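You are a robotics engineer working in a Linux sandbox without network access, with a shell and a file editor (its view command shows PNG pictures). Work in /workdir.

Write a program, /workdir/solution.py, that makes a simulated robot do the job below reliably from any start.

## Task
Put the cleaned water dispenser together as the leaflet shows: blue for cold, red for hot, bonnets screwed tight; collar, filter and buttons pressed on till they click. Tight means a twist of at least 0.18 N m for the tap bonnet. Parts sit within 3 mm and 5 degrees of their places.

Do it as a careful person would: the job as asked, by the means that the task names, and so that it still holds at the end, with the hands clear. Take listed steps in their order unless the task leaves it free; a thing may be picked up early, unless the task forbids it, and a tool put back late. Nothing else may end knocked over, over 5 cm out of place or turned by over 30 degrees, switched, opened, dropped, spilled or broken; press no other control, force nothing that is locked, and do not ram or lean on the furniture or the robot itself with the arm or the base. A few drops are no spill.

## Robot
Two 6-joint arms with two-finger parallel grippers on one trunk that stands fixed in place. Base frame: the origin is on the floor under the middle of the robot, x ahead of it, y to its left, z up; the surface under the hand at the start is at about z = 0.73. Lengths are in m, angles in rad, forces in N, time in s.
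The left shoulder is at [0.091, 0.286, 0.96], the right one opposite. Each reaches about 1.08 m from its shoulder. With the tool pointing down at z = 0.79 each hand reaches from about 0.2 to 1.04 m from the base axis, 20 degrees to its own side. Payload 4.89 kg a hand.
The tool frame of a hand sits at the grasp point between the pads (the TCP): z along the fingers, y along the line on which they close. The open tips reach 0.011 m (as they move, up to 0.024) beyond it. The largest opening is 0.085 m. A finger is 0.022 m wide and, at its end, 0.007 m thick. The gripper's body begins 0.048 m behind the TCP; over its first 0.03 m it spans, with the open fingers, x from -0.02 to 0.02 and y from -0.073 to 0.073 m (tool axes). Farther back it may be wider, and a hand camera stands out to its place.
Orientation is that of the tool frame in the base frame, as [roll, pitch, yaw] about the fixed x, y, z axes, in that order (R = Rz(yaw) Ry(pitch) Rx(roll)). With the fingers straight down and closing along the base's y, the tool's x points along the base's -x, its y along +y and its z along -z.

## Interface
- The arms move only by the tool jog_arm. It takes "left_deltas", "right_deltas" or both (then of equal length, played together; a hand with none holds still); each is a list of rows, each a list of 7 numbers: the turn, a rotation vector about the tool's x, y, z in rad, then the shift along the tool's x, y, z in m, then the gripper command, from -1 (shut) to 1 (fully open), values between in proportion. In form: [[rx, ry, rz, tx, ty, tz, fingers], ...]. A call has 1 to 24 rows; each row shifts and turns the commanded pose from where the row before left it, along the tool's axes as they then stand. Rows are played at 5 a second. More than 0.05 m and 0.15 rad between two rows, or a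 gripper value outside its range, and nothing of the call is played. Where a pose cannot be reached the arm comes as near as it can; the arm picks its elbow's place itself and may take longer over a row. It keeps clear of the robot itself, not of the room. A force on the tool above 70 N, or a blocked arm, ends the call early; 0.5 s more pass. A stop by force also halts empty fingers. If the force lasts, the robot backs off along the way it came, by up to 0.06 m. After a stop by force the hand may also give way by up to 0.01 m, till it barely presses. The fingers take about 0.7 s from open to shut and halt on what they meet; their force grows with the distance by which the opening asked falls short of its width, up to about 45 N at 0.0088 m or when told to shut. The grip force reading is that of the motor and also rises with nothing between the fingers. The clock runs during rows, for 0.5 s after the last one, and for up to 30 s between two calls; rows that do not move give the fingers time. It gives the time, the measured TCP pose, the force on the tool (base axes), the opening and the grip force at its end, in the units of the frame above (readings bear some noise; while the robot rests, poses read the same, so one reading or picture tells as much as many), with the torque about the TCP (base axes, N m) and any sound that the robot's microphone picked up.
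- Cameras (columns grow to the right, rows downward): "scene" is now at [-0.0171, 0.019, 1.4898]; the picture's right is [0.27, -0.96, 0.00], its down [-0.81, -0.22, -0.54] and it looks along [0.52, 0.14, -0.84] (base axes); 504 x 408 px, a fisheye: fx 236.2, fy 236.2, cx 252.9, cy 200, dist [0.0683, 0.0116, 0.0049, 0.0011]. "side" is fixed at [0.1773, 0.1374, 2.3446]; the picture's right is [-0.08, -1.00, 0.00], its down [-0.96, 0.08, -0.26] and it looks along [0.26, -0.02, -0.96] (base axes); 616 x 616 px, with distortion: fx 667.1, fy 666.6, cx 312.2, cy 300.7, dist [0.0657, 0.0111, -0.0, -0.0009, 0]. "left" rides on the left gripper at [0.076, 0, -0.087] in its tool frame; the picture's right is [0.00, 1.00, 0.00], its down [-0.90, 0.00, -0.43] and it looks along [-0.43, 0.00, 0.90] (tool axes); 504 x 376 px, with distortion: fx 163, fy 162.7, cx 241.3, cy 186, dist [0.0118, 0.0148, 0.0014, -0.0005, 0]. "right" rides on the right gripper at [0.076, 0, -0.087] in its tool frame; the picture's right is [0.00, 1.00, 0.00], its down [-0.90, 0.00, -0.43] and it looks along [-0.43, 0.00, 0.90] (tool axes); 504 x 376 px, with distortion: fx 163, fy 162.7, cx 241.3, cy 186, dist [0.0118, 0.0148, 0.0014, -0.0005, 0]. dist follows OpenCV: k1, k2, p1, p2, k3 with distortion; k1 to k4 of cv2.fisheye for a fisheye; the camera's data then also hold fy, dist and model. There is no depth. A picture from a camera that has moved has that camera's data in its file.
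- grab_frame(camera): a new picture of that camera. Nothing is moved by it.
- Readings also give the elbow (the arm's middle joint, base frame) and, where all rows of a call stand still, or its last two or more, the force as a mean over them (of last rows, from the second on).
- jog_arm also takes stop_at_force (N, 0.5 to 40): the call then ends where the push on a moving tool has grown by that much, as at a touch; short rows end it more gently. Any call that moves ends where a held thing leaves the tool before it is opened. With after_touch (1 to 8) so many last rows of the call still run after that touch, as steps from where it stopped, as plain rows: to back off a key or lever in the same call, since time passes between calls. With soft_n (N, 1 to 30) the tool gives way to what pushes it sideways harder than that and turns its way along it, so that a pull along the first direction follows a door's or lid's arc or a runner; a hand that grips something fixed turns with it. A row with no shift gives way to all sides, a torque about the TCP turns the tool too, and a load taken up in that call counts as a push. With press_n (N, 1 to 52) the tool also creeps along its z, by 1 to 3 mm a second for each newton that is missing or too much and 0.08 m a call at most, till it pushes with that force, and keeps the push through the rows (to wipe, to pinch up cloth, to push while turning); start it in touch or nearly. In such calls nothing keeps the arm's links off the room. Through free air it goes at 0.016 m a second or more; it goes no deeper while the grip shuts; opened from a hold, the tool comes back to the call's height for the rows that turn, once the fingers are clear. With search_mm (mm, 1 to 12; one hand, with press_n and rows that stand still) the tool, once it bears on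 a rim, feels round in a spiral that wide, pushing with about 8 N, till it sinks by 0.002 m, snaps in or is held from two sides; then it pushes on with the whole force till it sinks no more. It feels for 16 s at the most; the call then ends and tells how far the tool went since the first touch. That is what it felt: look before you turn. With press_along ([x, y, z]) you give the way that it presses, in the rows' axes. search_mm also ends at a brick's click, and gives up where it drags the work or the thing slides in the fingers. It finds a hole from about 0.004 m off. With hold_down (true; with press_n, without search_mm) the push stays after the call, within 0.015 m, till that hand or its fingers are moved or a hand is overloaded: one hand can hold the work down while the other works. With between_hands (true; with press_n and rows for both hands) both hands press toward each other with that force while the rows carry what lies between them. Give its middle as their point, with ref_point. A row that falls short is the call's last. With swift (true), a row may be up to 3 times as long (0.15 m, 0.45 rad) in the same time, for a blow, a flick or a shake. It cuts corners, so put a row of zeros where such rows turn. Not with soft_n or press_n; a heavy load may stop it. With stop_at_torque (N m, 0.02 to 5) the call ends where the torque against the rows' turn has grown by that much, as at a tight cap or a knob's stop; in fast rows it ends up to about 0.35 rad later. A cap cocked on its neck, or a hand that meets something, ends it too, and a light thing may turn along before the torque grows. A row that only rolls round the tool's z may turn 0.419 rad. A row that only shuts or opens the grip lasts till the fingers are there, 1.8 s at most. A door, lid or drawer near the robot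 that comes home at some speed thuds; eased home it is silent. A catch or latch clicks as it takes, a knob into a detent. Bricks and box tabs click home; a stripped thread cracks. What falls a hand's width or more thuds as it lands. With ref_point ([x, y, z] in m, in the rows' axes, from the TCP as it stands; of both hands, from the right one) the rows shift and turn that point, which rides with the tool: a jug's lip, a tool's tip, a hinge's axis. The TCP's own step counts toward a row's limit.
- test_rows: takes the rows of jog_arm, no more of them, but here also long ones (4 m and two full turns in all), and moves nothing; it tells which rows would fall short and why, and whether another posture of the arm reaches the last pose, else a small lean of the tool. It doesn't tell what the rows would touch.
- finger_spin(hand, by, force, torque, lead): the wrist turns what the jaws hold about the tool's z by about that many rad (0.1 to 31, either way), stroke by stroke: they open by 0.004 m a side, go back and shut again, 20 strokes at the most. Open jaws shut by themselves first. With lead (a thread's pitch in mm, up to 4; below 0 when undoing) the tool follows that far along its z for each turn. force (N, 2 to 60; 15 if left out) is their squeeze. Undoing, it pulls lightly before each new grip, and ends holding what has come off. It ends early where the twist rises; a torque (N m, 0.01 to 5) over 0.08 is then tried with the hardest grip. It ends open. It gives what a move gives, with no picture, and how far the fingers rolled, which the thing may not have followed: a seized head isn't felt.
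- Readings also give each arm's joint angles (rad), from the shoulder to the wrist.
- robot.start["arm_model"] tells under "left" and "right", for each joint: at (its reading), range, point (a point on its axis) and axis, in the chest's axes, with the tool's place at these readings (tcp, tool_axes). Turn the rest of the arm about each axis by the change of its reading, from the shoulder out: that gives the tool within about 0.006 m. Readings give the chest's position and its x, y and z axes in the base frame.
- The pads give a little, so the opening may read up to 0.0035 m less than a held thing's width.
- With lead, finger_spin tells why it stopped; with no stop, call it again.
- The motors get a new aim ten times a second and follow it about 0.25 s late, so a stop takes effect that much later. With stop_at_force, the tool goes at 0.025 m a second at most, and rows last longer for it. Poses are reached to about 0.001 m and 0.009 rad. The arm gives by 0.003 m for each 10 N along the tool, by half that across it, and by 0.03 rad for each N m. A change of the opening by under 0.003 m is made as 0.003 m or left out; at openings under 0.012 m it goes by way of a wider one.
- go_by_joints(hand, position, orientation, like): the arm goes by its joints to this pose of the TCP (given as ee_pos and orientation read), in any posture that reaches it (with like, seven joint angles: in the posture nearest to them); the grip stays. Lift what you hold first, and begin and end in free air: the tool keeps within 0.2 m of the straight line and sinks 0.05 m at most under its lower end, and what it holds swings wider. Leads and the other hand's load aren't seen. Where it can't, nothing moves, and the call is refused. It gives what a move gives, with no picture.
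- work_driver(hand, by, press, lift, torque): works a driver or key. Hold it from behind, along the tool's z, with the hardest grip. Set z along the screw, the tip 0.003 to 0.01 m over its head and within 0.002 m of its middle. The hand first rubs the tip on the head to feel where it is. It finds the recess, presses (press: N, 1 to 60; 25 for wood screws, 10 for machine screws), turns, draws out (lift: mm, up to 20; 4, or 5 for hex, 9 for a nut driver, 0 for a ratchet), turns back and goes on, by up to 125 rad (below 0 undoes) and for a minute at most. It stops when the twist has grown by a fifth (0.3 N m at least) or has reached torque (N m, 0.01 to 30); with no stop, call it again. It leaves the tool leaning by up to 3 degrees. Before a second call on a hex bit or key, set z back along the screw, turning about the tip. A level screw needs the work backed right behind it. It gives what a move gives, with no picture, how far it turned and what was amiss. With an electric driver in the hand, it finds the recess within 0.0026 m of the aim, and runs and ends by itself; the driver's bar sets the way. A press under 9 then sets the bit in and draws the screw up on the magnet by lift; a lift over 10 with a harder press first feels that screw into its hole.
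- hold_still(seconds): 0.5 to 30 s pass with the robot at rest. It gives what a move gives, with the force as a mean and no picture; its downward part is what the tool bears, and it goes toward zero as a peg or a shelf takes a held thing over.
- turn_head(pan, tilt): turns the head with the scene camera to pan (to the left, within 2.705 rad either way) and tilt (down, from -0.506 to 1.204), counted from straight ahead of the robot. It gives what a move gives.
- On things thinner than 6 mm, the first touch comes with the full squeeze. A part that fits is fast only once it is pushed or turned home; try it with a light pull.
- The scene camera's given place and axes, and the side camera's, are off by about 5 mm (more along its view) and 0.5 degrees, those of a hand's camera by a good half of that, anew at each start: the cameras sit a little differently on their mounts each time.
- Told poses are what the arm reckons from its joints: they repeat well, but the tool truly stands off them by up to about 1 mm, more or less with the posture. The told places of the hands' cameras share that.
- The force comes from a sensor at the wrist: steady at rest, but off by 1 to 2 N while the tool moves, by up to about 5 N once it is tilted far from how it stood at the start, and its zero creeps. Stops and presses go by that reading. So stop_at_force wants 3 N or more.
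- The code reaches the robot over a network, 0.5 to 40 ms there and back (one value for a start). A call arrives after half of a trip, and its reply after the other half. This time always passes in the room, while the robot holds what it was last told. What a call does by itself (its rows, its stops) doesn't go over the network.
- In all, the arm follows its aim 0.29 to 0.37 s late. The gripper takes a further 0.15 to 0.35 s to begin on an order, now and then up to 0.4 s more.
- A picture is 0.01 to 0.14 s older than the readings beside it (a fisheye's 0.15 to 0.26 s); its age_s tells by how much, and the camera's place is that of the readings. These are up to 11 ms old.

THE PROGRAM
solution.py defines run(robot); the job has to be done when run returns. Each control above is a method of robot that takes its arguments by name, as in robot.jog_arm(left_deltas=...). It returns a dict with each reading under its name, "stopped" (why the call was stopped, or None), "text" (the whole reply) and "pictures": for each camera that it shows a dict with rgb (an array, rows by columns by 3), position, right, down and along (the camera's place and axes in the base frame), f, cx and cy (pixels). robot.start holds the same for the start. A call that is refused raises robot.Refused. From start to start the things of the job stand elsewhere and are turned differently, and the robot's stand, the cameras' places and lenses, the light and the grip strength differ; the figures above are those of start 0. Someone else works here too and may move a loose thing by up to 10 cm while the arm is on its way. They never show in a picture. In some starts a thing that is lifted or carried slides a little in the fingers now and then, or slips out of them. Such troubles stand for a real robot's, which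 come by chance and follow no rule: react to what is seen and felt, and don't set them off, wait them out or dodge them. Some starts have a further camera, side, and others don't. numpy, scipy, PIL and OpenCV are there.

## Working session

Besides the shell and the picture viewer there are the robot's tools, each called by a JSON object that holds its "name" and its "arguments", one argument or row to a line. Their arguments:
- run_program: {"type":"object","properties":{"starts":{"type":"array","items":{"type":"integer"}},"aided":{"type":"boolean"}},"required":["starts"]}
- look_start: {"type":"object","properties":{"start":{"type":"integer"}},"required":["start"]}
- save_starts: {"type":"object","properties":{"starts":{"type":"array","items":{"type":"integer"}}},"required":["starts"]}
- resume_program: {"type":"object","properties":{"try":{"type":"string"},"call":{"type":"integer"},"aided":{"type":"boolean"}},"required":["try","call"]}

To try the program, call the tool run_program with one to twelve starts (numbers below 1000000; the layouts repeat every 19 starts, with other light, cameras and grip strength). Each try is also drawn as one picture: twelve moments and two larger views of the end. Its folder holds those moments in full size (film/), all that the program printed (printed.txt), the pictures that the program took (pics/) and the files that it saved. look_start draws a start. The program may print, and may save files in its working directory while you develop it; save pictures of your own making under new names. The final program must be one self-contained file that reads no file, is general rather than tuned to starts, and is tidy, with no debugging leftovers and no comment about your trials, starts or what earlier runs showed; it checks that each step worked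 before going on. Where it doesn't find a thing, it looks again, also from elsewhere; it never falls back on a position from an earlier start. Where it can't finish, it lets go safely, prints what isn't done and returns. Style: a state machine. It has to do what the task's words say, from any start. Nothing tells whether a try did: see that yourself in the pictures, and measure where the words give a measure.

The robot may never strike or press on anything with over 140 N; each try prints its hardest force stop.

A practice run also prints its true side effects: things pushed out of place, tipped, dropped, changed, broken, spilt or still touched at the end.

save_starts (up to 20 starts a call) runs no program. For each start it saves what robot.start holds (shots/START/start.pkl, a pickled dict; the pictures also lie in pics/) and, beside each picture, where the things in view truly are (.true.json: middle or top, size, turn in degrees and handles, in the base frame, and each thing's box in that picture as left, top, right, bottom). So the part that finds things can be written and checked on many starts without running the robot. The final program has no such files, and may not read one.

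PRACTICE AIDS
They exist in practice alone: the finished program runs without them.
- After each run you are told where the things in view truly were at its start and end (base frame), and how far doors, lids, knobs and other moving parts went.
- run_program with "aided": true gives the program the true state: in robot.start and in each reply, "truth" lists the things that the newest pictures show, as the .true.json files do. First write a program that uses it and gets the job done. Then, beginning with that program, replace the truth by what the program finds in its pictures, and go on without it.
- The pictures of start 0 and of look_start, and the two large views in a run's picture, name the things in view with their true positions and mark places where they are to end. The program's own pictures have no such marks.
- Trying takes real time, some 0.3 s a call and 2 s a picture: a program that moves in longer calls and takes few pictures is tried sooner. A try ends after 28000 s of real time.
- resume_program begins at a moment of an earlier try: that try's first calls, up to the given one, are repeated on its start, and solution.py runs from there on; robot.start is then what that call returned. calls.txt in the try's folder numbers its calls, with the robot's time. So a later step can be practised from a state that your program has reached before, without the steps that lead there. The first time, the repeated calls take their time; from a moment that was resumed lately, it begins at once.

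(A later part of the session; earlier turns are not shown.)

```bash
cd /workdir && cat src/f1_view.py src/f2_sight.py
```

```text
# ------------------------------------------------------------------------------------------------
# Pictures
# ------------------------------------------------------------------------------------------------

def sample(image, pixels):
    """The image at these pixels (columns, rows), interpolated; zero outside."""
    flat = np.asarray(pixels, np.float32).reshape(-1, 2)
    padded = np.resize(flat, (len(flat) // 1024 + 1, 1024, 2))
    values = cv2.remap(image, padded, None, cv2.INTER_LINEAR).reshape(-1, *image.shape[2:])
    return values[:len(flat)].reshape(pixels.shape[:-1] + image.shape[2:])


def tones(rgb):
    """The logarithms of red over green, of green over blue, and of red."""
    red, green, blue = np.moveaxis(np.log(rgb + 6), -1, 0)
    return np.stack([red - green, green - blue, red], -1)


def commonest(shown, guess):
    """Of the tones shown, the one that is most common near the guess."""
    for _ in range(4):
        alike = shown[np.all(np.abs(shown - guess) < (0.09, 0.12, 1.0), -1)]
        guess = np.median(alike, 0) if len(alike) > 500 else guess
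    return guess


def paint_hull(image, pixels):
    hull = cv2.convexHull(np.round(np.clip(pixels, -4000, 4000) * 16).astype(np.int32))
    cv2.fillConvexPoly(image, hull, 1, cv2.LINE_8, 4)


class View:
    """A picture of a hand camera.

    `mount` corrects the camera's told place, in the tool's axes: a shift, and a turn about the TCP.
    `wood` is about the tone in which this camera shows the table.
    """

    def __init__(self, picture, tool, opening, mount, wood):
        axes = np.array([picture["right"], picture["down"], picture["along"]]).T
        self.told = tool.inverse() @ Frame(picture["position"], Rotation.from_matrix(axes).as_matrix())
        self.tool, self.opening, self.mount, self.wood = tool, opening, mount, wood
        self.focal = np.array([picture["f"], picture.get("fy", picture["f"])])
        self.centre = np.array([picture["cx"], picture["cy"]])
        self.distortion = np.r_[picture.get("dist", []), np.zeros(5)][:5]
        self.rgb = picture["rgb"].astype(np.float32)
        self.clear = self.free = self.unhidden()

    @property
    def camera(self):
        return self.tool @ Frame(self.mount[:3], turn(self.mount[3:])) @ self.told

    def project(self, points):
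        """Pixels of the points; those that the lens cannot see come out far off the picture."""
        local = self.camera.inner(points)
        depth = np.maximum(local[..., 2], np.hypot(local[..., 0], local[..., 1]) / 2.5 + 1e-9)
        x, y = local[..., 0] / depth, local[..., 1] / depth
        k1, k2, p1, p2, k3 = self.distortion
        r = x * x + y * y
        gain = 1 + r * (k1 + r * (k2 + r * k3))
        bent = np.stack([x * gain + 2 * p1 * x * y + p2 * (r + 2 * x * x),
                         y * gain + 2 * p2 * x * y + p1 * (r + 2 * y * y)], -1)
        return bent * self.focal + self.centre

    def on_level(self, pixels, z):
        """The points at height z that show at these pixels."""
        plain = cv2.undistortPoints(((pixels - self.centre) / self.focal)[:, None], np.eye(3), self.distortion)
        rays = np.c_[plain[:, 0], np.ones(len(pixels))] @ self.camera.axes.T
        return self.camera.origin + rays * (z - self.camera.origin[2]) / np.minimum(rays[:, 2:], -0.01)

    def shows(self, layer, points):
        return sample(self.layers[layer] * self.clear, self.project(points))

    def layers(self):
        """Images from 0 to 1: the brightness, and how surely each pixel is wood or has a part's colour."""
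        soft = cv2.GaussianBlur(self.rgb, (0, 0), 0.7)
        shown = tones(soft)
        warm, yellow, light = np.moveaxis(shown - commonest(shown[self.clear > 0][::4], self.wood), -1, 0)

        def ramp(values, start, end):
            return np.clip((values - start) / (end - start), 0, 1).astype(np.float32)

        cool = -(warm + yellow)
        layers = {"bright": soft[..., 2] / 255, "lit": soft[..., 0] / 255, "red": ramp(warm - 0.3 * yellow, 0.1, 0.6),
                  "green": ramp(yellow - warm, 0.15, 0.55) * ramp(yellow, -0.3, -0.15)}
        layers["blue"] = ramp(cool, 0.3, 0.95) * (1 - layers["green"])
        plain = 1 - np.maximum(layers["red"], layers["green"])
        brown = plain * ramp(cool, 0.42, 0.1) * ramp(layers["bright"], 0.96, 0.88)
        neutral = plain * ramp(cool, 0.95, 0.7)
        layers["wood"] = brown * ramp(light, -1.9, -1.4)
        layers["grey"] = (1 - brown) * neutral
        layers["dark"] = (1 - brown * ramp(light, -0.95, -0.45)) * neutral * ramp(light, -0.1, -0.35)
        return layers

    def unhidden(self):
        """1 where the picture shows something other than the hand itself."""
        hidden = np.zeros(self.rgb.shape[:2], np.uint8)
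        ball = np.vstack([np.eye(3), -np.eye(3), (np.indices((2, 2, 2)).reshape(3, -1).T * 2 - 1) / np.sqrt(3)])
        for *centre, radius, _ in hand_spheres(round(self.opening, 3))[:-11]:
            paint_hull(hidden, self.project(self.tool.outer(centre + ball * (radius + 0.002))))
        hidden = np.maximum.accumulate(hidden, axis=0)
        hidden[:2] = hidden[:, :2] = hidden[:, -2:] = 1
        return (1 - hidden).astype(np.float32)


# ------------------------------------------------------------------------------------------------
# Fitting shapes to pictures
# ------------------------------------------------------------------------------------------------

def outside(view, frame, solids, pixels):
    """About how many pixels each of these lies outside the outline of the solids; negative within."""
    distance = np.full(len(pixels), 1e3)
    for solid in solids:
        ring = cv2.convexHull(view.project(frame.outer(solid.corners)).astype(np.float32))[:, 0]
        normals = (np.roll(ring, -1, axis=0) - ring)[:, ::-1] * (1, -1)
        normals /= length(normals)[:, None] + 1e-9
        distance = np.minimum(distance, (pixels @ normals.T - np.sum(ring * normals, 1)).max(1))
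    return distance


def outline(view, frame, solid, spacing=3.0):
    """Points (in the frame) along the solid's outline in the view, and the outward directions in the picture."""
    pixels = view.project(frame.outer(solid.corners)).astype(np.float32)
    ring = cv2.convexHull(pixels, returnPoints=False).ravel()
    ring = np.r_[ring, ring[0]]
    sides = np.diff(pixels[ring], axis=0)
    run = np.r_[0, np.cumsum(length(sides))]
    at = np.linspace(0, run[-1], int(np.clip(run[-1] / spacing, 12, 160)), endpoint=False)
    side = np.minimum(np.searchsorted(run, at, side="right"), len(sides)) - 1
    points = np.stack([np.interp(at, run, values) for values in solid.corners[ring].T], -1)
    return points, sides[side, ::-1] * (1, -1) / (length(sides[side])[:, None] + 1e-9)


def find_edges(image, pixels, outward, reach):
    """How far outward from each pixel the image falls most steeply, and whether it clearly does."""
    steps = np.arange(-reach - 1, reach + 1.01, 0.5)
    profile = sample(image, pixels[:, None] + steps[:, None] * outward[:, None])
    fall, steps = profile[:, :-2] - profile[:, 2:], steps[1:-1]
    peak = (fall[:, 1:-1] >= fall[:, :-2]) & (fall[:, 1:-1] >= fall[:, 2:])
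    best = (peak * fall[:, 1:-1] * np.exp(-0.5 * (steps[1:-1] / reach) ** 2)).argmax(1) + 1
    before, top, after = (fall[np.arange(len(fall)), best + k] for k in (-1, 0, 1))
    offset = steps[best] + 0.25 * (before - after) / np.minimum(before - 2 * top + after, -1e-6)
    return offset, (top > 0.025) & (top >= np.maximum(before, after))


def fit_outlines(views, marks, place, spread, reaches, visible, bleed=1e-6):
    """Moves a thing till its outlines lie on the edges in the views.

    A mark is a solid, an image layer, and +1 or -1 as the layer is higher or lower inside. `place` gives the thing's
    frame for a vector of corrections, of which `spread` tells the likely sizes. All edges may lie about `bleed` pixels
    too far in or out. Returns the frame, the number of outline points in sight, and the share of them on an edge.
    """
    spread = np.r_[spread, bleed]
    x, expected, close = np.zeros(len(spread)), 0, 0
    for reach in reaches:
        frame, seen, expected = place(x), [], 0
        for view in views:
            for solid, layer, sign in marks:
                points, outward = outline(view, frame, solid)
                pixels = view.project(frame.outer(points))
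                keep = np.minimum(*(sample(view.clear, pixels + k * outward) for k in (-reach - 1, reach + 1))) > 0.99
                keep[keep] = visible(view, frame, points[keep], solid)
                if keep.any():
                    offset, found = find_edges(view.layers[layer], pixels[keep], sign * outward[keep], reach)
                    edge = pixels[keep] + sign * offset[:, None] * outward[keep]
                    seen.append((view, points[keep][found], edge[found], outward[keep][found]))
                    expected += keep.sum()
        groups = [(view, *(np.vstack(column) for column in zip(*(rest for v, *rest in seen if v is view))))
                  for view in dict.fromkeys(view for view, *_ in seen)]

        def misses(x):
            frame = place(x)
            return np.concatenate([np.sum((view.project(frame.outer(points)) - edge) * outward, 1) + x[-1]
                                   for view, points, edge, outward in groups] + [np.zeros(0)])

        for _ in range(3):
            miss = misses(x)
            slopes = np.stack([misses(x + step) - miss for step in np.diag(spread) / 100], -1) * 100
            weights = 1 / (1 + (miss / max(0.4, reach / 4)) ** 2)
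            x = x - spread * np.linalg.solve((slopes.T * weights) @ slopes + np.eye(len(x)),
                                             (slopes.T * weights) @ miss + x / spread)
        close = np.sum(np.abs(misses(x)) < 1.0)
    return place(x), expected, close / max(expected, 1)


# ------------------------------------------------------------------------------------------------
# Finding the things
# ------------------------------------------------------------------------------------------------

def disc(z, radius, x=0.0, y=0.0):
    return Solid(z, z, radius, x=x, y=y)


def circle(radius, z, count):
    angle = np.arange(count) * 2 * PI / count
    return np.c_[radius * np.cos(angle), radius * np.sin(angle), np.full(count, z)]


DISPENSER_MARKS = [(Solid(BODY.z1, BODY.z1, BODY.radius, BODY.dx, BODY.dy), "bright", 1),
                   (disc(BODY.z1, TANK.radius, TANK.x), "bright", -1), (LEDGE, "bright", 1),
                   *((disc(TAP_TOP, radius, TAP_X, y), "bright", sign)
                     for y in (COLD_Y, HOT_Y) for radius, sign in ((.0133, 1), (.0096, -1)))]
BAFFLE_HOLES = ((24, .0385, .034), (12, .023, .034))  # for each ring: the number of holes, its radius and its height
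LEAST_SCORE = 0.2


class Sight:
    """Keeps the world up to date from pictures of the hand cameras."""

    def __init__(self, world):
        self.world = world
        self.mounts = {"left": np.zeros(6), "right": np.zeros(6)}
        self.woods = {"left": np.zeros(3), "right": np.zeros(3)}

    def find_wood(self, views):
        """Most of what lies at the table's height is wood, and the rest is cooler; that tells each camera's colours."""
        plane = np.mgrid[.4:.9:.01, -.55:.55:.01, 0:1].reshape(3, -1).T + self.world.table * UP
        for wood in self.woods.values():
            shown = [tones(sample(view.rgb, pixels))[sample(view.clear, pixels) > 0.99]
                     for view in views if view.wood is wood for pixels in [view.project(plane)]]
            if not shown:
                raise Trouble("a camera has not seen the table")
            wood[:] = commonest(np.vstack(shown), np.quantile(np.vstack(shown), 0.7, axis=0))

    def find_dispenser(self, views):
        """Looks for the white top with its dark tank, and then for the side that has the taps."""
        world, cell = self.world, 0.005
        plane = np.moveaxis(np.mgrid[0.1:1.2:cell, -0.8:0.8:cell, 0:1], 0, -1)[:, :, 0] + (world.table + BODY.z1) * UP
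        level = (sum(view.shows("bright", plane) for view in views)
                 / np.maximum(sum(sample(view.clear, view.project(plane)) for view in views), 0.1))
        patch = np.moveaxis(np.mgrid[-24:25, -24:25, 0:1], 0, -1).reshape(-1, 3) * cell + 0.2 * UP
        matches = []
        for yaw in np.arange(30) * PI / 60:
            local = patch @ turn_z(yaw)
            top = (BODY.distance(local) < 0) & (TANK.distance(local) > 0)
            fit = cv2.matchTemplate(level, top.reshape(49, 49).astype(np.float32), cv2.TM_CCOEFF)
            row, column = np.unravel_index(fit.argmax(), fit.shape)
            matches.append((fit.max(), *plane[row + 24, column + 24, :2], yaw))
        _, x, y, yaw = max(matches)
        middles = [(solid.x, solid.y, (solid.z0 + solid.z1) / 2) for solid in FITTINGS]
        world.dispenser = min((Frame.level(x, y, world.table, yaw + quarter * PI / 2) for quarter in range(4)),
                              key=lambda frame: sum(view.shows("wood", frame.outer(middles)).sum() for view in views))

    def in_sight(self, view, frame, points, _):
        """Whether the camera looks down on each of the points, with nothing in between."""
        eye, points = view.camera.origin, frame.outer(points)
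        return self.world.in_line_of_sight(eye, points) & (eye[2] - points[:, 2] > 0.25 * length(eye - points))

    def fingers_offset(self, view):
        """How far from their true place, in the tool's axes, the view shows the open fingertips."""
        bare, tip = copy.copy(view), tip_depth(view.opening)
        bare.clear = np.ones_like(view.clear)
        pads = [(Solid(tip - .03, tip, 0, .0095, .003, -.0022, side * (view.opening / 2 + .0039)), "lit", -1)
                for side in (-1, 1)]

        def in_sight(_view, _frame, points, _solid):
            inner_edge = (np.abs(points[:, 1]) < view.opening / 2 + .002) & (points[:, 2] > tip - .028)
            return inner_edge | (points[:, 2] > tip - 1e-5)

        frame, _, _ = fit_outlines([bare], pads, lambda x: view.tool @ Frame.level(*x[:3]), np.full(3, 0.004),
                                   (8, 5, 3, 2, 2), in_sight)
        return view.tool.inner(frame.origin)

    def calibrate(self, views):
        """The fingertips tell how each camera is shifted on its hand, and the dispenser how it is turned."""
        for mount in self.mounts.values():
            offsets = [self.fingers_offset(view) for view in views if view.mount is mount]
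            mount[:3] -= np.median(offsets or [np.zeros(3)], axis=0)
        start = self.world.dispenser

        def place(x):
            self.mounts["left"][3:], self.mounts["right"][3:] = x[3:6], x[6:9]
            return start @ Frame.level(x[0], x[1], 0, x[2])

        spread = np.r_[0.003, 0.003, 0.015, np.full(6, 0.002)]
        self.world.dispenser, _, share = fit_outlines(views, DISPENSER_MARKS, place, spread,
                                                      (10, 7, 5, 3, 2, 1.5, 1.5), self.in_sight)
< truncated lines 281-350 >
...w, frame, points, solid):
            pixels = view.project(frame.outer(points))
            others = [other for other in part.kind.solids if other is not solid]
            in_own_shadow = (part.colour == "dark") & (frame.outer(points)[:, 2] < self.world.table + 0.001)
            return (outside(view, frame, others, pixels) > 1) & (sample(view.free, pixels) > 0.99) & ~in_own_shadow

        marks = [(solid, part.colour, 1) for solid in part.kind.solids]
        spread = np.array([0.005, 0.005, 0.3 if part.has_heading else 1e-6])
        part = Part(part.kind, part.colour, *fit_outlines(views, marks, place, spread, reaches, in_sight, bleed=0.5))
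        part.score = part.share * self.contrast(views, part)[0]
        return part

    def follow(self, view, part, doubt=False):
        """Corrects the part's place, and if in `doubt` the way that it rests; tells whether it is still about there."""
        self.mask(view, [other for other in self.world.loose if other is not part])
        shapes = (GRILLE, GRILLE_TOP) if part.kind is GRILLE else (part.kind,)  # its sides may be lost in shadow
        found = max((self.fit_part([view], replace(part, kind=kind), (8, 4, 2, 2)) for kind in shapes),
                    key=lambda fit: fit.share)
        for pixels in self.spots(view, part.colour) if doubt else ():
            if length(pixels - view.project(part.middle)).min() < 8:
                for guess in self.guesses(view, part.kind, part.colour, pixels):
                    rival = self.fit_part([view], guess, (4, 3, 2, 2))
                    DEBUG("rival", round(np.degrees(rival.frame.tilt)), round(rival.score, 2), round(found.score, 2)) if rival.score > found.score - 0.05 and abs(np.sin(rival.frame.tilt) - np.sin(found.frame.tilt)) > .1 else None
                    if rival.score > found.score + 0.1:
                        found, part.foot_known = rival, False
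        DEBUG("follow", part.kind.name, (found.middle - part.middle) * 1e3, found.edges, round(found.share, 2), part=found)
        if found.edges < 10:
            return not self.gone(view, part)
        there = found.share > (0.3 if part.kind is SPRING else 0.45)
        part.frame = found.frame if there else part.frame
        return there

    def socket_depth(self, view, part, z):
        """How much darker the end face at the height z is within the socket's rim than round it."""
        rings = np.array([circle(part.kind.socket + beyond, z, 12) for beyond in (-0.0022, 0.0022)])
        shifts = np.moveaxis(np.mgrid[-2:3, -2:3, 0:1], 0, -1).reshape(-1, 1, 1, 3) * 0.0006
        light = np.log(sample(view.rgb, view.project(part.frame.outer(rings + shifts))).sum(-1) + 20)
        return (light[:, 1] - light[:, 0]).mean(1).max()

    def find_foot(self, view, part):
        """Where an end of the part faces the camera, tells by the socket whether that is its foot."""
        eye = view.camera.origin - part.middle
        facing = eye @ part.frame.axes[:, 2] / length(eye)
        if part.kind.socket and abs(facing) > 0.5 and not (part.foot_known and part.has_heading):
            depth = self.socket_depth(view, part, part.kind.height * (facing > 0))
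            DEBUG("socket", round(facing, 2), round(depth, 2))
            if (depth > 0.2) == (facing > 0):
                part.swap_ends()
            part.foot_known = True

    def shown(self, view, points):
        in_picture = sample(view.clear, view.project(points)) > 0.99
        return in_picture & self.world.in_line_of_sight(view.camera.origin, points)

    def seated(self, view, step, slack=0.0):
        """Whether the view shows the step's part on its seat; None if it does not show enough of that place."""
        seat = self.world.seat(step)
        tests = {BAFFLE: self.holes_in_place, SPRING: self.coils_in_place, GRILLE: self.grille_in_place,
                 PAN: functools.partial(self.pan_in_place, slack=slack)}
        if step.kind in tests:
            return tests[step.kind](view, seat)
        points = seat.outer(np.vstack([circle(0.7 * solid.radius, solid.z1, 16) for solid in step.kind.solids]))
        points = points[self.shown(view, points)]
        DEBUG("seated", len(points), round(float(view.shows(step.colour, points).mean()), 2) if len(points) else None)
        return bool(np.quantile(view.shows(step.colour, points), 0.8) > 0.5) if len(points) >= 4 else None

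    def holes_in_place(self, view, seat):
        """The baffle sits if its holes show as an even ripple along the rings where they belong."""
        shifts = np.mgrid[-2:3, -2:3, 0:1].reshape(3, -1).T[:, None] * 0.001
        match, ripples = 0.0, []
        for count, radius, height in BAFFLE_HOLES:
            ring = seat.outer(circle(radius, height, 8 * count))
            mouth = seat.inner(view.on_level(view.project(ring), self.world.table + BODY.z1))
            shown = self.shown(view, ring) & (length(mouth[:, :2]) < TANK.radius - 0.003)
            shown = ndimage.minimum_filter1d(shown, 9, mode="wrap")
            light = np.log(sample(view.layers["bright"], view.project(ring + shifts)) + 0.02)
            ripples.append((light - ndimage.uniform_filter1d(light, 8, mode="wrap"))[:, shown])
            match += np.abs(ripples[-1] @ np.exp(0.25j * PI * np.flatnonzero(shown)))
        ripple = np.hstack(ripples)
        DEBUG("holes", ripple.shape[1], round(np.max(match / (length(ripple) * np.sqrt(ripple.shape[1] / 2) + 1e-9)), 2))
        points = ripple.shape[1]
        return bool(np.any(match > 0.75 * length(ripple) * np.sqrt(points / 2))) if points >= 50 else None

    def coils_in_place(self, view, seat):
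        """A tap's mouth is dark, unless a spring shines in it."""
        height = self.world.table + TAP_TOP - seat.origin[2]
        rings = seat.outer([circle(radius, height, 24) for radius in (.005, .006, .007, .0115)])
        if self.shown(view, rings[-1]).mean() < 0.75:
            return None
        pale = sample(view.rgb.min(-1), view.project(rings))
        DEBUG("coils", round(float(pale[:-1].mean() / np.median(pale[-1])), 2))
        return bool(pale[:-1].mean() > 0.3 * np.median(pale[-1]))

    def fit_plate(self, view, seat, solid, sign):
        return fit_outlines([view], [(solid, "bright", sign)], lambda x: seat @ Frame.level(x[0], x[1], 0, x[2]),
                            np.array([0.001, 0.001, 0.01]), (3, 2, 1.5), self.in_sight, bleed=0.3)

    def pan_in_place(self, view, seat, slack):
        """The pan sits if its outline shows at the height of the seat, and close to it."""
        frame, expected, share = self.fit_plate(view, seat, PAN.solids[0], -1)
        DEBUG("seated", seat.inner(frame.origin) * 1e3, expected, round(share, 2))
        near = np.all(np.abs(seat.inner(frame.origin)[:2]) < (0.002 + slack, 0.004))
        return bool(near and share > 0.8) if expected >= 40 else None

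    def grille_in_place(self, view, seat):
        """The grille sits if its outline shows at the height of the seat, with the pan's dark rim all round it."""
        top = GRILLE_TOP.solids[0]
        frame, expected, share = self.fit_plate(view, seat, top, 1)
        points, outward = outline(view, frame, top)
        if expected < 0.7 * len(points):
            return None
        pixels = view.project(frame.outer(points))[:, None] + np.arange(-3, 3.1, 0.5)[:, None] * outward[:, None]
        light = sample(view.layers["lit"], pixels[self.shown(view, frame.outer(points))])
        rim = ndimage.median_filter(light[:, 6:].min(1) / (light[:, :6].max(1) + 1e-6), 7, mode="wrap")
        DEBUG("seated", seat.inner(frame.origin) * 1e3, expected, len(points), round(share, 2), round(float(rim.max()), 2))
        return bool(length(seat.inner(frame.origin)) < 0.006 and share > 0.93 and rim.max() < 0.68)

    def gone(self, view, part):
        """Whether the view shows bare wood where the part should be."""
        core = part.frame.outer([(0, 0, (solid.z0 + solid.z1) / 2) for solid in part.kind.solids])
        ring = view.project(core)[:, None] + 2.0 * np.array([(0, 0), (1, 0), (-1, 0), (0, 1), (0, -1)])
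        near = length(view.camera.origin - part.middle) < 0.4
        return near and sample((view.layers["wood"] - view.layers[part.colour]) * view.clear, ring).min() > 0.9

    def spots(self, view, colour):
        """The pixels of each patch of this colour that has wood round it."""
        labels, _ = ndimage.label(view.layers[colour] * view.free > 0.4)
        for label, box in enumerate(ndimage.find_objects(labels), 1):
            box = tuple(slice(max(side.start - 4, 0), side.stop + 4) for side in box)
            if np.sum(labels[box] == label) >= 8:
                spot = ndimage.binary_fill_holes(labels[box] == label)
                ring = np.abs(ndimage.distance_transform_edt(~spot) - 2.75) < 1.25
                if np.sum((view.layers["wood"][box] * view.free[box])[ring]) > 0.4 * ring.sum():
                    yield np.argwhere(spot)[::spot.sum() // 400 + 1, ::-1] + (box[1].start, box[0].start)

    def guesses(self, view, kind, colour, pixels):
        """Parts of this kind, upright or fallen over, that might account for a patch of colour."""
        def size(pixels):
            return 2 * cv2.minEnclosingCircle(pixels.astype(np.float32))[1] + 1

        table, corners = self.world.table, np.vstack([solid.corners for solid in kind.solids])
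        for tilt in np.radians([0, *kind.tilts]):
            middle = Part(kind, colour, kind.resting(0, 0, table, 0, tilt)).middle
            points = view.on_level(pixels, middle[2])[:, :2]
            longest = np.linalg.eigh(np.cov(points.T))[1][:, 1]
            yaw = np.arctan2(longest[1], longest[0]) + PI / 2 * kind.oblong
            centre = cv2.minEnclosingCircle(points.astype(np.float32))[0]
            spins = np.arange(1 if tilt == 0 else 4 if len(kind.solids) == 1 else 8) * PI / 4
            parts = [Part(kind, colour, kind.resting(*centre, table, yaw + spin, tilt)) for spin in spins]
            parts = [part for part in parts
                     if 0.65 < size(pixels) / size(view.project(part.frame.outer(corners))) < 1.4]
            for part in parts:
                part.score = self.contrast([view], part)[0]
            yield from sorted(parts, key=lambda part: part.score)[-1:]

    def find_parts(self, views):
        """Looks for the parts that are missing, beside those that are known."""
        world = self.world
        wanted = world.missing()
        for view in views:
            self.mask(view, world.loose)
        guesses = [part for view in views for colour in {colour for _, colour in wanted}
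                   for pixels in self.spots(view, colour) for kind in {kind for kind, its in wanted if its == colour}
                   for part in self.guesses(view, kind, colour, pixels)]
        tried, found = [], []
        for part in sorted(guesses, key=lambda part: -part.score):
            alike = [other for other in tried + found if (other.kind, other.colour) == (part.kind, part.colour)
                     and length(other.middle - part.middle) < 0.008
                     and other.frame.axes[:, 2] @ part.frame.axes[:, 2] > 0.8]
            if part.score > LEAST_SCORE and not alike:
                best = sorted(views, key=lambda view: -self.contrast([view], part)[1])[:6]
                tried.append(part)
                found.append(self.fit_part(best, part, (4, 3, 2)))
        for part in sorted(found, key=lambda part: -part.score * (1.25 if part.frame.tilt < 0.1 else 1.0)):
            apart = world.from_things(part_spheres(part.kind, part.frame)[:, :3], horizon=0.01).min() > 0.001
            sure = part.score > LEAST_SCORE * (2 if part.kind is BONNET else 1)
            if sure and apart and (part.kind, part.colour) in wanted:
                wanted.remove((part.kind, part.colour))
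                world.loose.append(part)

    def find_clutter(self, views):
        """Space through which wood is seen is empty. What remains, and stands on the table, is clutter."""
        world, clutter = self.world, self.world.clutter
        taken = clutter.low.copy()
        for view in views:
            wood = cv2.erode(view.layers["wood"] * view.clear, np.ones((3, 3)))
            taken[taken] = sample(wood, view.project(clutter.cells[taken])) < 0.7
        labels, _ = ndimage.label(ndimage.binary_opening(~taken[..., 0], iterations=2))
        if not labels.any():
            raise Trouble("the table is not in sight")
        bare = labels == np.bincount(labels[labels > 0]).argmax()
        tabletop = np.zeros(labels.shape, np.uint8)
        paint_hull(tabletop, cv2.boxPoints(cv2.minAreaRect(np.argwhere(bare)[:, ::-1].astype(np.float32))))
        taken[taken] = world.from_things(clutter.cells[taken], horizon=0.02) > 0.012
        feet = taken[..., 0] & ndimage.binary_erosion(tabletop, iterations=2)
        feet[feet] = world.from_things(clutter.cells[..., 2, :][feet], horizon=0.02) > 0.012
        labels, count = ndimage.label(ndimage.binary_opening(feet, np.ones((2, 2))))
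        stands = np.zeros(labels.shape, np.uint8)
        for label in range(1, count + 1):
            paint_hull(stands, np.argwhere(labels == label)[:, ::-1])
        taken &= ndimage.binary_dilation(stands, iterations=2)[..., None]
        solid = np.logical_and.accumulate(taken, axis=2)
        floating = taken & ~solid
        surely_bare = ndimage.binary_erosion(bare, iterations=2)
        solid[floating] = self.hides_wood(views, clutter.cells[floating], surely_bare) >= 2
        clutter.fill(ndimage.binary_dilation(solid, np.ones((3, 3, 3)), iterations=3, mask=taken), tabletop)
        across = clutter.cells[..., 0, 1][tabletop > 0]
        world.sides = (min(across.min(), -0.6), max(across.max(), 0.6))

    def hides_wood(self, views, points, bare):
        """For each of the points, in how many of the views it lies in front of the bare table."""
        world, count = self.world, np.zeros(len(points), int)
        for view in views:
            eye = view.camera.origin
            ground = eye + (points - eye) * (eye[2] - world.table) / np.maximum(eye[2] - points[:, 2:], 1e-3)
            cells = (ground - world.clutter.corner)[:, 1::-1] / Clutter.CELL
            beside = sample(self.beside_dispenser(view), view.project(points))
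            count += sample(bare.astype(np.float32), cells) * beside > 0.99
        return count

    def unseen(self, views):
        """Points of the largest patch of the table that the dispenser has hidden from all the views."""
        clutter = self.world.clutter
        hidden = clutter.field[..., 0] < 0
        for view in views:
            points = clutter.cells[..., 0, :][hidden]
            hidden[hidden] = (sample(self.beside_dispenser(view), view.project(points)) < 0.99)
        labels, _ = ndimage.label(hidden)
        return clutter.cells[..., 0, :][hidden & (labels == np.bincount(labels[hidden], minlength=1).argmax())]
```

```bash
cd /workdir && sed -n 92,170p src/f2_sight.py
```

```text
        spread = np.r_[0.003, 0.003, 0.015, np.full(6, 0.002)]
        self.world.dispenser, _, share = fit_outlines(views, DISPENSER_MARKS, place, spread,
                                                      (10, 7, 5, 3, 2, 1.5, 1.5), self.in_sight)
        DEBUG("calibrated", round(share, 2))
        return share > 0.5

    def follow_dispenser(self, views, held=None):
        """Corrects the dispenser's place, by more if a little does not do; tells whether it is still about there."""
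        start = self.world.dispenser

        def in_sight(view, frame, points, solid):
            seen = self.in_sight(view, frame, points, solid)
            if held:
                seen &= outside(view, held.frame, held.kind.solids, view.project(frame.outer(points))) > 4
            return seen

        def fit(spread, reaches):
            return fit_outlines(views, DISPENSER_MARKS, lambda x: start @ Frame.level(x[0], x[1], 0, x[2]),
                                np.array([1, 1, 5]) * spread, reaches, in_sight)

        frame, expected, share = fit(0.0003, (4, 2, 1.5))
        if expected >= 60 and share < 0.7:
            wide = fit(0.003, (14, 10, 7, 5, 3, 2, 1.5))
            frame, expected, share = wide if wide[2] > max(share + 0.15, 0.6) else (frame, expected, share)
        DEBUG("dispenser", start.inner(frame.origin) * 1e3, round(np.degrees(wrap(frame.yaw - start.yaw)), 2), expected, round(share, 2))
        if expected >= 60 and share > 0.5:
            self.world.dispenser = frame
        return expected < 60 or share > 0.35

    def beside_dispenser(self, view):
        """1 where the picture shows neither the hand nor the dispenser."""
        if "beside" not in view.layers:
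            hidden = np.zeros(view.clear.shape, np.uint8)
            for solid in (BODY, *FITTINGS):
                corners = self.world.dispenser.outer(solid.corners)
                paint_hull(hidden, view.project(np.linspace(corners[:32], corners[32:], 4).reshape(-1, 3)))
            view.layers["beside"] = view.clear * (1 - cv2.dilate(hidden, np.ones((3, 3))))
        return view.layers["beside"]

    def mask(self, view, parts):
        """Sets which pixels are `free` for a part that is looked for: those beside the dispenser and these parts."""
        hidden = np.zeros(view.clear.shape, np.uint8)
        for part in parts:
            for solid in part.kind.solids:
                paint_hull(hidden, view.project(part.frame.outer(solid.corners)))
        view.free = self.beside_dispenser(view) * (1 - cv2.dilate(hidden, np.ones((3, 3))))

    def contrast(self, views, part):
        """How much more of its colour there is within the part's outline than round it, and the weight of the views."""
        total = weights = 0.0
        for view in views:
            corners = view.project(part.frame.outer(np.vstack([solid.corners for solid in part.kind.solids])))
            pixels = np.linspace(corners.min(0) - 5, corners.max(0) + 5, 36)
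            pixels = np.stack(np.meshgrid(*pixels.T), -1).reshape(-1, 2)
            clear = sample(view.free, pixels) > 0.99
            if clear.mean() < 0.2:
                continue
            distance = outside(view, part.frame, part.kind.solids, pixels)
            inner, ring = clear & (distance < 0), clear & (distance > 1) & (distance < 4)
            if inner.any() and ring.any():
                colour = sample(view.layers[part.colour], pixels)
                weight = sample(view.layers["wood"], pixels[ring]).mean() ** 4
                weight *= (inner.sum() / np.sum(distance < 0) * 0.5 / length(view.camera.origin - part.middle)) ** 2
                total, weights = total + weight * (colour[inner].mean() - colour[ring].mean()), weights + weight
        return total / (weights + 0.05), weights

    def fit_part(self, views, part, reaches):
        """The part, shifted and turned on the table till its outline fits the views."""
        def place(x):
            about_middle = Frame(part.frame.origin - part.middle, part.frame.axes)
            return Frame.level(*(part.middle + (x[0], x[1], 0)), x[2]) @ about_middle

        def in_sight(view, frame, points, solid):
            pixels = view.project(frame.outer(points))
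            others = [other for other in part.kind.solids if other is not solid]
            in_own_shadow = (part.colour == "dark") & (frame.outer(points)[:, 2] < self.world.table + 0.001)
            return (outside(view, frame, others, pixels) > 1) & (sample(view.free, pixels) > 0.99) & ~in_own_shadow

        marks = [(solid, part.colour, 1) for solid in part.kind.solids]
```

```bash
cd /workdir && cat src/d_plan.py
```

```text
# ------------------------------------------------------------------------------------------------
# Planning
# ------------------------------------------------------------------------------------------------

# How the hand holds a part: the width between the pads and, in the part's frame, the hand's lean and yaw
# and the place of the fingertips.
Grasp = namedtuple("Grasp", "width lean yaw tip")
# One carry: the hand takes the part at `pick` and sets it down at `place`, on the seat or on `spot`.
Carry = namedtuple("Carry", "cost side grasp pick place spot", defaults=[None])

LEAST_GAP = 0.003
HOVER = 0.04
ARRIVAL = 0.02
YAWS = np.arange(36) * PI / 18
LEANS = np.radians([0, -10, 10, -20, 20, -30, 30, -40, 40, -45, 45])
STEEP_LEANS = np.radians([45, 50, 55, 60, 65, -35, -40, -45])
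PAN_DIP = np.radians(5)
TRUNK = Solid(0, .82, 0, .17, .58, x=.02)


def taking_width(grasp):
    return grasp.width + 0.014


def leaving_width(grasp):
    return max(grasp.width + 0.008, 0.014)


def lean_cost(lean):
    """Upright is best; with the camera turned downward, it judges distances on the table poorly."""
    return 2.5 * abs(lean) + 2.0 * max(-lean, 0)


def upright_grasp(width, tips, lean, yaw=0.0, x=0.0, y=0.0):
    """The grasp of a standing part at x, y, with the lowest edge of the fingertips at the height `tips`."""
    past, z = 0.014 * lean * np.cos(lean), tips + PAD_HALF_WIDTH * abs(np.sin(lean))
    return Grasp(width, lean, yaw, (x - past * np.cos(yaw), y - past * np.sin(yaw), z))


def holding_poses(foot, yaws, grasp, tilt=0.0):
    """Poses in which the pads hold a part whose foot is at `foot`, one for each of the part's yaws."""
    yaws = np.asarray(yaws, float)
    poses = np.stack(np.broadcast_arrays(0.0, 0.0, 0.0, yaws + grasp.yaw, grasp.lean + tilt * np.cos(grasp.yaw)), -1)
    x, y, z = turn((0, tilt, 0)) @ grasp.tip
    aside = (x + 1j * y) * np.exp(1j * yaws)
    tips = foot + np.stack([aside.real, aside.imag, z + 0 * yaws], -1)
    poses[..., :3] = tips - tool_axes(poses)[..., 2] * tip_depth(grasp.width)
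    return poses


def pressing_pose(top, yaw, lean):
    """The pose in which the lowest edge of the shut fingertips rests on this point."""
    pose = np.array([0, 0, 0, yaw, lean])
    edge = -PAD_HALF_WIDTH * np.sign(lean) if abs(lean) > 0.05 else 0.0
    pose[:3] = top - tool_axes(pose) @ (edge, 0, tip_depth(0.0))
    return pose


def part_yaws(kind, frame):
    """The yaws that a part in this frame may as well be said to have."""
    return frame.yaw + (YAWS[:1] if np.sin(frame.tilt) > 0.1 else YAWS[::18] if kind.oblong else YAWS)


def moving_grasps(kind):
    """Grasps from above, by the part's middle."""
    yaws = (PI / 2,) if kind is PAN else YAWS[:18:3] if kind is GRILLE else (0.0,)
    return [upright_grasp(kind.width, kind.tips, lean, yaw) for lean in LEANS for yaw in yaws]


def spare_grasps(kind, tilt, final):
    """Grasps for when something stands in the way: the pan toward one end, a lying cylinder by both its ends."""
    if kind is PAN:
        return [upright_grasp(kind.width, kind.tips, lean, PI / 2, 0.0, y)
                for lean in LEANS for y in (-.045, -.025, .025, .045)]
    grasps = [upright_grasp(kind.height, 0.002, lean, yaw, 0.0, y) for lean in LEANS[:7] for yaw in (-PI / 2, PI / 2)
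              for y in np.linspace(-1, 1, 5) * (kind.radius + 0.003) if tilt == final == 90]
    return [grasp._replace(tip=(kind.radius - grasp.tip[2], grasp.tip[1], kind.height / 2)) for grasp in grasps]


def fitting_grasps(kind):
    """Pan and grille go under the taps, so they are held near one end: the pan by its front wall."""
    if not kind.oblong:
        return moving_grasps(kind)
    width, tips, x, ys = (.0025, .013, .0277, (.035, .045)) if kind is PAN else (.05, .002, 0.0, (.045, .055))
    return [upright_grasp(width, tips, lean, end * np.sign(lean) * PI / 2, x, end * y)
            for lean in STEEP_LEANS for end in (-1, 1) for y in ys]


@functools.lru_cache(maxsize=None)
def turning_grasps(kind, tilt, final):
    """Grasps by which a round part that rests at one tilt can be set down at another (both in degrees)."""
    tips = np.mgrid[-.016:.0161:.001, 0:1, -.016:.075:.001].reshape(3, -1).T
    finger = np.mgrid[-PAD_HALF_WIDTH:PAD_HALF_WIDTH:5j, 0:1, 0:.06:11j].reshape(3, -1).T
    rests = [kind.resting(0, 0, 0, 0, np.radians(angle)) for angle in (tilt, final)]
    grasps = []
    for slant in np.radians(np.arange(-60 - final, 61 - tilt, 5 if tilt > final + 60 else 15)):
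        axes = turn((0, slant, 0))
        points = tips[:, None] + finger @ axes.T
        room = np.min([rest.outer(points)[..., 2].min(1) for rest in rests], axis=0)
        for solid in (solid for solid in kind.solids if solid.radius < 0.02):
            core = (np.outer(np.arange(solid.z0 + .001, solid.z1 - .001, .0005), UP) - tips[:, None]) @ axes
            held = 0.0005 * np.sum((np.abs(core[..., 0]) < .01) & (np.abs(core[..., 2] - .016) < .015), 1)
            able = (room > 0.0015) & (held > 0.003)
            for wider in (other for other in kind.solids if other.radius > solid.radius):
                able &= wider.distance(points.reshape(-1, 3)).reshape(len(tips), -1).min(1) > 0.002
            if able.any():
                merit = np.minimum(held, .014) + np.minimum(room, .004) - 0.05 * np.abs(core[..., 0].mean(1))
                best = np.argmax(able * merit)
                grasps += [Grasp(2 * solid.radius, slant * np.cos(yaw), yaw, tuple(tips[best])) for yaw in (0.0, PI)]
    return grasps


def span(a, b):
    """A measure of the way between poses: about how far the parts of the hand travel."""
    step = np.asarray(b) - a
    return length(step[..., :3]) + 0.1 * np.abs(step[..., 3]) + 0.25 * np.abs(step[..., 4])


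def fine_line(a, b, spacing=0.008):
    return chain(a, b, int(span(a, b) / spacing) + 2)


class Planner:
    """Chooses grasps and ways for one arm at a time, the other standing where `resting` says."""

    def __init__(self, world, arms, resting):
        self.world, self.arms, self.resting = world, arms, dict(resting)
        self.random = np.random.default_rng(0)

    def spheres(self, side, poses, hand):
        arm = self.arms[side]
        joints = arm.solve(poses)
        links, link_radii = arm.link_spheres(joints)
        centres = np.einsum("nij,mj->nmi", tool_axes(poses), hand[:, :3]) + poses[:, None, :3]
        return joints, np.concatenate([links, centres], 1), np.r_[link_radii, hand[:, 3]]

    def examine(self, side, poses, opening, load=None, without=None):
        """For each pose the least free space round the arm (negative if out of reach), and a cost."""
        poses = np.reshape(poses, (-1, 5))
        free, cost = np.full(len(poses), -1.0), np.full(len(poses), np.inf)
        hand = hand_spheres(round(opening, 3))
        hand = hand if load is None else np.vstack([load, hand])
        able = np.flatnonzero(self.arms[side].solve(poses)["ease"] > 0)
        for batch in np.array_split(able, len(able) // 400 + 1) if len(able) else ():
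            joints, centres, radii = self.spheres(side, poses[batch], hand)
            slack = np.r_[np.zeros(len(radii) - len(hand)), hand[:, 4]]
            gaps = self.world.gaps(centres.reshape(-1, 3), np.tile(radii, len(batch)), without)
            gaps = gaps.reshape(len(batch), -1) + slack
            gaps[:, :-len(hand)] -= 0.005
            free[batch] = np.minimum(gaps.min(1), self.robot_gap(side, centres, radii, len(hand)))
            weights = np.where(slack > 0.002, 0.02, radii / 0.02)
            cost[batch] = np.exp(-np.maximum(gaps, 0) / 0.006) @ weights + 1.5 * np.exp(-joints["ease"] / 0.15)
        return free, np.where(free >= LEAST_GAP, cost, np.inf)

    def robot_gap(self, side, centres, radii, hand_size):
        """Free space between an arm and the trunk, its own upper arm and the other arm."""
        def between(points, sizes, others, other_sizes):
            return (length(points[:, :, None] - others[:, None]) - sizes[:, None] - other_sizes).min((1, 2))

        other = "left" if side == "right" else "right"
        bulky = np.vstack([hand_spheres(FULL_OPENING)[-11:], (0, 0, -.035, .075, 0)])
        _, parked, parked_radii = self.spheres(other, self.resting[other][None], bulky)
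        big = np.flatnonzero(radii > 0.02)
        tool = big[big >= len(radii) - hand_size]
        trunk = TRUNK.distance(centres[:, big].reshape(-1, 3)).reshape(len(centres), -1) - radii[big]
        return np.min([trunk.min(1), between(centres[:, big[::2]], radii[big[::2]], parked, parked_radii) - 0.03,
                       between(centres[:, tool], radii[tool], centres[:, :9:2], radii[:9:2]) - 0.03], axis=0)

    def descent_cost(self, side, poses, height, opening, without=None):
        """The cost of coming straight down by `height` onto each of the poses."""
        _, cost = self.examine(side, poses, opening, without=without)
        for lift in np.linspace(0, height, int(height / 0.015) + 2)[:0:-1]:
            able = np.isfinite(cost)
            _, higher = self.examine(side, raised(poses[able], lift), opening, without=without)
            cost[able] = np.maximum(cost[able], higher)
        return cost

    def table_option(self, side, part, frame, grasp):
        """Cost and pose of the best way to hold the part where it stands on the table in this frame."""
        poses = holding_poses(frame.origin, part_yaws(part.kind, frame), grasp, frame.tilt)
        cost = self.descent_cost(side, poses, HOVER, taking_width(grasp), part)
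        cost += 0.1 * (1 - np.cos(poses[:, 3]))
        return cost.min(), self.arms[side].unwound(poses[cost.argmin()])

    def seat_option(self, side, step, part, grasp):
        """Cost and pose of the best way to hold the part on its seat, the camera facing the front panel."""
        frame = self.world.release(step)
        poses = holding_poses(frame.origin, part_yaws(step.kind, frame), grasp)
        cost = self.descent_cost(side, poses, standoff(step) + ARRIVAL, leaving_width(grasp), part)
        if step.kind is BONNET:
            room = self.stroke_room(side, step, poses[0, 3] - grasp.yaw, grasp, part, LEAST_GAP)
            cost += np.where(room >= 2, 10 / np.maximum(room, 1), np.inf)
        if step.kind is PAN:
            dipped = poses + (0, 0, 0.012, 0, PAN_DIP * np.sign(grasp.lean))
            cost = np.maximum(cost, self.examine(side, dipped, grasp.width, without=part)[1])
        cost += 0.0 if step.kind.oblong else 0.4 * (1 + np.cos(poses[:, 3] - self.world.dispenser.yaw))
        return cost.min(), self.arms[side].unwound(poses[cost.argmin()])

    def stroke_room(self, side, step, yaw, grasp, part, gap):
        """From each of the YAWS, counted from `yaw`, by how many of them the hand can turn a bonnet clockwise."""
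        poses = holding_poses(self.world.seat(step).origin, yaw + YAWS, grasp)
        able = self.examine(side, poses, leaving_width(grasp), without=part)[0] >= gap
        able &= self.arms[side].solve(poses)["ease"] > 10 * gap
        return np.cumprod([np.roll(able, k) for k in range(13)], axis=0)[1:].sum(0)

    def carries(self, step, parts, leeway):
        """Ways to fit one of the parts, best first.

        Where it costs over `leeway` more to take a part as it must be held on its seat, it is first set down elsewhere.
        """
        fits = sorted(((cost + lean_cost(grasp.lean) * (not step.kind.oblong), side, grasp, pose)
                       for side in self.arms for grasp in fitting_grasps(step.kind)
                       for cost, pose in [self.seat_option(side, step, parts[0], grasp)] if cost < 1e3),
                      key=lambda fit: fit[0])
        direct = sorted(((Carry(cost + more, side, grasp, pick, place), part)
                         for cost, side, grasp, place in fits for part in parts if part.frame.tilt < 0.1
                         for more, pick in [self.table_option(side, part, part.frame, grasp)] if more < np.inf),
                        key=lambda option: option[0].cost)[:8]
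        indirect = ((carry, part) for part in parts for carry in self.handovers(part, fits[:1] + fits[1:12:5]))
        if direct and direct[0][0].cost < fits[0][0] + leeway:
            return itertools.chain(direct, indirect)
        return itertools.chain(itertools.islice(indirect, 12), direct)

    def clearings(self, parts):
        """Ways to move other parts that stand close to one of these, the closest first."""
        def gap(other):
            points = np.vstack([part.middle for part in parts])
            return min(solid.distance(other.frame.inner(points)).min() for solid in other.kind.solids)

        for other in sorted(self.world.loose, key=gap):
            if other not in parts and gap(other) < 0.1:
                yield from ((carry, other) for carry in self.moves(other, self.takes(other, other.frame, 0), 0))

    def free_spots(self, part):
        """Places on the table with room for the part, the roomiest first."""
        xy = np.mgrid[0.3:0.95:0.05, -0.55:0.56:0.05].reshape(2, -1).T
        points = np.c_[xy, np.full(len(xy), self.world.table + 0.1)]
        room = np.min([self.world.gaps(points + height * UP, np.zeros(len(xy)), part, 0.3)
                       for height in (0.0, 0.1)], axis=0)
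        for kind, frame in self.world.bodies(part):
            room = np.minimum(room, length(xy - frame.origin[:2]) - kind.radius + 0.03)
        room = np.minimum(room, self.world.clutter.inland(xy) + 0.02) - part.kind.radius
        fit = (room > 0.02) & (self.world.dispenser.inner(points)[:, :2] ** 2 @ (1, 1) > (0.2 + part.kind.radius) ** 2)
        order = np.argsort(0.1 * length(xy - self.world.dispenser.origin[:2]) - room)
        return xy[order[fit[order]]]

    def takes(self, part, frame, final):
        """Ways to take the part where it rests in this frame, so that it can be set down at the `final` tilt."""
        kind, tilt = part.kind, round(np.degrees(frame.tilt))
        usual = turning_grasps(kind, tilt, final) if tilt else moving_grasps(kind)
        for grasps in (usual, spare_grasps(kind, tilt, final)):
            takes = [(cost + lean_cost(pose[4]), side, grasp, pose) for side in self.arms for grasp in grasps
                     for cost, pose in [self.table_option(side, part, frame, grasp)] if cost < np.inf]
            if takes:
                break
        return sorted(takes, key=lambda take: take[0])

    def moves(self, part, takes, final, onward=lambda frame: 0.0):
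        """Carries that leave the part on a free spot at the `final` tilt, in a frame whose `onward` cost is low."""
        kind, found = part.kind, []
        for spot in self.free_spots(part)[:60] if takes else ():
            frames = [kind.resting(*spot, self.world.table, yaw, np.radians(final))
                      for yaw in (YAWS[::3] if final else YAWS[:18:3] if kind.oblong else YAWS[:1])]
            for later, frame in sorted(zip(map(onward, frames), frames), key=lambda pair: pair[0])[:4]:
                options = (Carry(cost + more + later, side, grasp, pick, place, frame)
                           for cost, side, grasp, pick in takes[:8]
                           for more, place in [self.table_option(side, part, frame, grasp)] if more < np.inf)
                found += itertools.islice(options, 3 * (later < np.inf))
            if len({id(carry.spot) for carry in found}) >= 12:
                break
        return sorted(found, key=lambda carry: carry.cost)[:4]

    def handovers(self, part, fits):
        """Carries to a spot from which one of the `fits` can take the part, or from which it can be stood up."""
        def standing(frame):
            return min([take[0] for take in self.takes(part, frame, 0)], default=np.inf)

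        takes = self.takes(part, part.frame, 0)
        for _, side, grasp, _ in fits:
            yield from self.moves(part, takes, 0, lambda frame: self.table_option(side, part, frame, grasp)[0])
        if part.frame.tilt > 0.1:
            final = min(round(np.degrees(part.frame.tilt)), {BAFFLE: 80, VALVE: 97}.get(part.kind, 90))
            yield from self.moves(part, self.takes(part, part.frame, final), final, standing)

    def viewpoints(self, targets, sides, yaws=YAWS[::3], facing=UP):
        """Sides and poses, best first, from which a camera sees the targets from near by, and from `facing`."""
        targets = targets[::len(targets) // 16 + 1]
        eyes = targets.mean(0) + np.mgrid[-.3:.31:.06, -.3:.31:.06, .14:.45:.06].reshape(3, -1).T
        rays = targets - eyes[:, None]
        sighted = self.world.in_line_of_sight(np.repeat(eyes, len(targets), 0), np.tile(targets, (len(eyes), 1)))
        square_on = np.maximum(-rays @ facing / length(rays), 0) ** 2
        worth = sighted.reshape(len(eyes), -1) * square_on / (length(rays) + 0.2)
        options = []
        for yaw, lean in itertools.product(yaws, (-0.4, 0.0, 0.4, 0.8)):
            axes = tool_axes((0, 0, 0, yaw, lean))
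            x, y, z = np.moveaxis(rays @ axes, -1, 0)
            framed = (np.abs(x) < 0.45 * z) & (np.abs(y) < 0.8 * z)
            gain = np.sum(worth * framed * z / length(rays), 1) * (1 - 0.15 * abs(lean))
            poses = np.c_[eyes - axes @ CAMERA, np.tile((yaw, lean), (len(eyes), 1))]
            for side in sides:
                able = np.flatnonzero((gain > 0) & (self.arms[side].solve(poses)["ease"] > 0.1))
                able = able[np.argsort(-gain[able])[:30]]
                able = able[self.examine(side, poses[able], FULL_OPENING)[0] > 0.03]
                options += [(gain[i], side, self.arms[side].unwound(poses[i])) for i in able[:1]]
        return [(side, pose) for _, side, pose in sorted(options, key=lambda option: -option[0])]

    def nudges(self, contact, outward, travel, leeway, without):
        """Side and first pose, best first, for shut fingers to push inward at `contact`, or within `leeway` of it."""
        tips = np.mgrid[-PAD_HALF_WIDTH:PAD_HALF_WIDTH:23j, -.007:.007:2j, -.012:0:13j].reshape(3, -1).T
        tips[:, 2] += tip_depth(0.0)
        options = []
        for side, arm in self.arms.items():
            poses = np.vstack([holding_poses(contact, YAWS, upright_grasp(0, 0, lean))
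                               for lean in (-0.4, 0.4, *STEEP_LEANS)])
            points = np.einsum("nij,mj->nmi", tool_axes(poses), tips) + poses[:, None, :3] - contact
            foremost = np.where(points[..., 2] < 0.004, points @ outward, 1.0).argmin(1)
            poses[:, :3] -= points[np.arange(len(poses)), foremost] * (1, 1, 0)
            for aside in np.linspace(-leeway, leeway, 5):
                moved = poses + np.r_[aside * np.cross(UP, outward), 0, 0]
                cost = self.descent_cost(side, moved, 0.02, 0.0, without) + 60 * abs(aside)
                cost += self.examine(side, moved - np.r_[travel * outward, 0, 0], 0.0, without=without)[1]
                options += [(cost[i], side, arm.unwound(moved[i])) for i in np.argsort(cost)[:2] if cost[i] < np.inf]
        return [(side, pose) for _, side, pose in sorted(options, key=lambda option: option[0])]

    def route(self, side, start, goal, opening, load=None, without=None):
        """Waypoints from start to goal that touch nothing: up, across and down if that can be done."""
        start, goal = self.arms[side].unwound([start, goal])
        ends = self.examine(side, [start, goal], opening, load, without)[0] - 0.001
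        if ends[1] < 0:
            return None

        def clear(a, b, margin):
            line = fine_line(a, b)
            needed = np.minimum(margin, np.minimum(ends[0] + 0.2 * span(start, line), ends[1] + 0.2 * span(goal, line)))
            return all(np.all(self.examine(side, line[part], opening, load, without)[0] >= needed[part])
                       for part in (slice(2, None, 6), slice(None)))

        if span(start, goal) < 0.05 and clear(start, goal, 0.008):
            return [goal]
        lowest = max(start[2], goal[2], self.world.table + 0.14)
        for margin in (0.025, 0.012):
            for height in lowest + np.arange(0, 0.3, 0.03):
                way = [start, raised(start, height - start[2]), raised(goal, height - goal[2]), goal]
                if all(clear(way[k], way[k + 1], margin) for k in (1, 0, 2)):
                    return way[1:]
        for margin in (0.015, 0.008):
            way = self.explore(start, goal, functools.partial(clear, margin=margin))
            if way:
                return way[1:]
        return None

    def explore(self, start, goal, clear):
        """Grows a tree of straight moves from each end till they meet, and shortens the way."""
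        low = np.minimum(start, goal) - (0.2, 0.2, 0.0, 0.4, 0.0)
        high = np.maximum(start, goal) + (0.2, 0.2, 0.3, 0.4, 0.0)
        trees = [[start]], [[goal]]
        for count in range(500):
            grown, other = trees if count % 2 else trees[::-1]
            aim = self.random.uniform(low, high)
            branch = min(grown, key=lambda way: span(way[-1], aim))
            tip = branch[-1] + (aim - branch[-1]) * min(1.0, self.random.uniform(0.03, 0.15) / span(branch[-1], aim))
            if not clear(branch[-1], tip):
                continue
            grown.append(branch + [tip])
            meeting = min(other, key=lambda way: span(way[-1], tip))
            if clear(tip, meeting[-1]):
                way = grown[-1] + meeting[::-1]
                way, short = (way if grown is trees[0] else way[::-1]), [start]
                while len(way) > 1:
                    way = way[next(k for k in range(len(way) - 1, 0, -1) if k == 1 or clear(way[0], way[k])):]
                    short.append(way[0])
                return short
        return None
```

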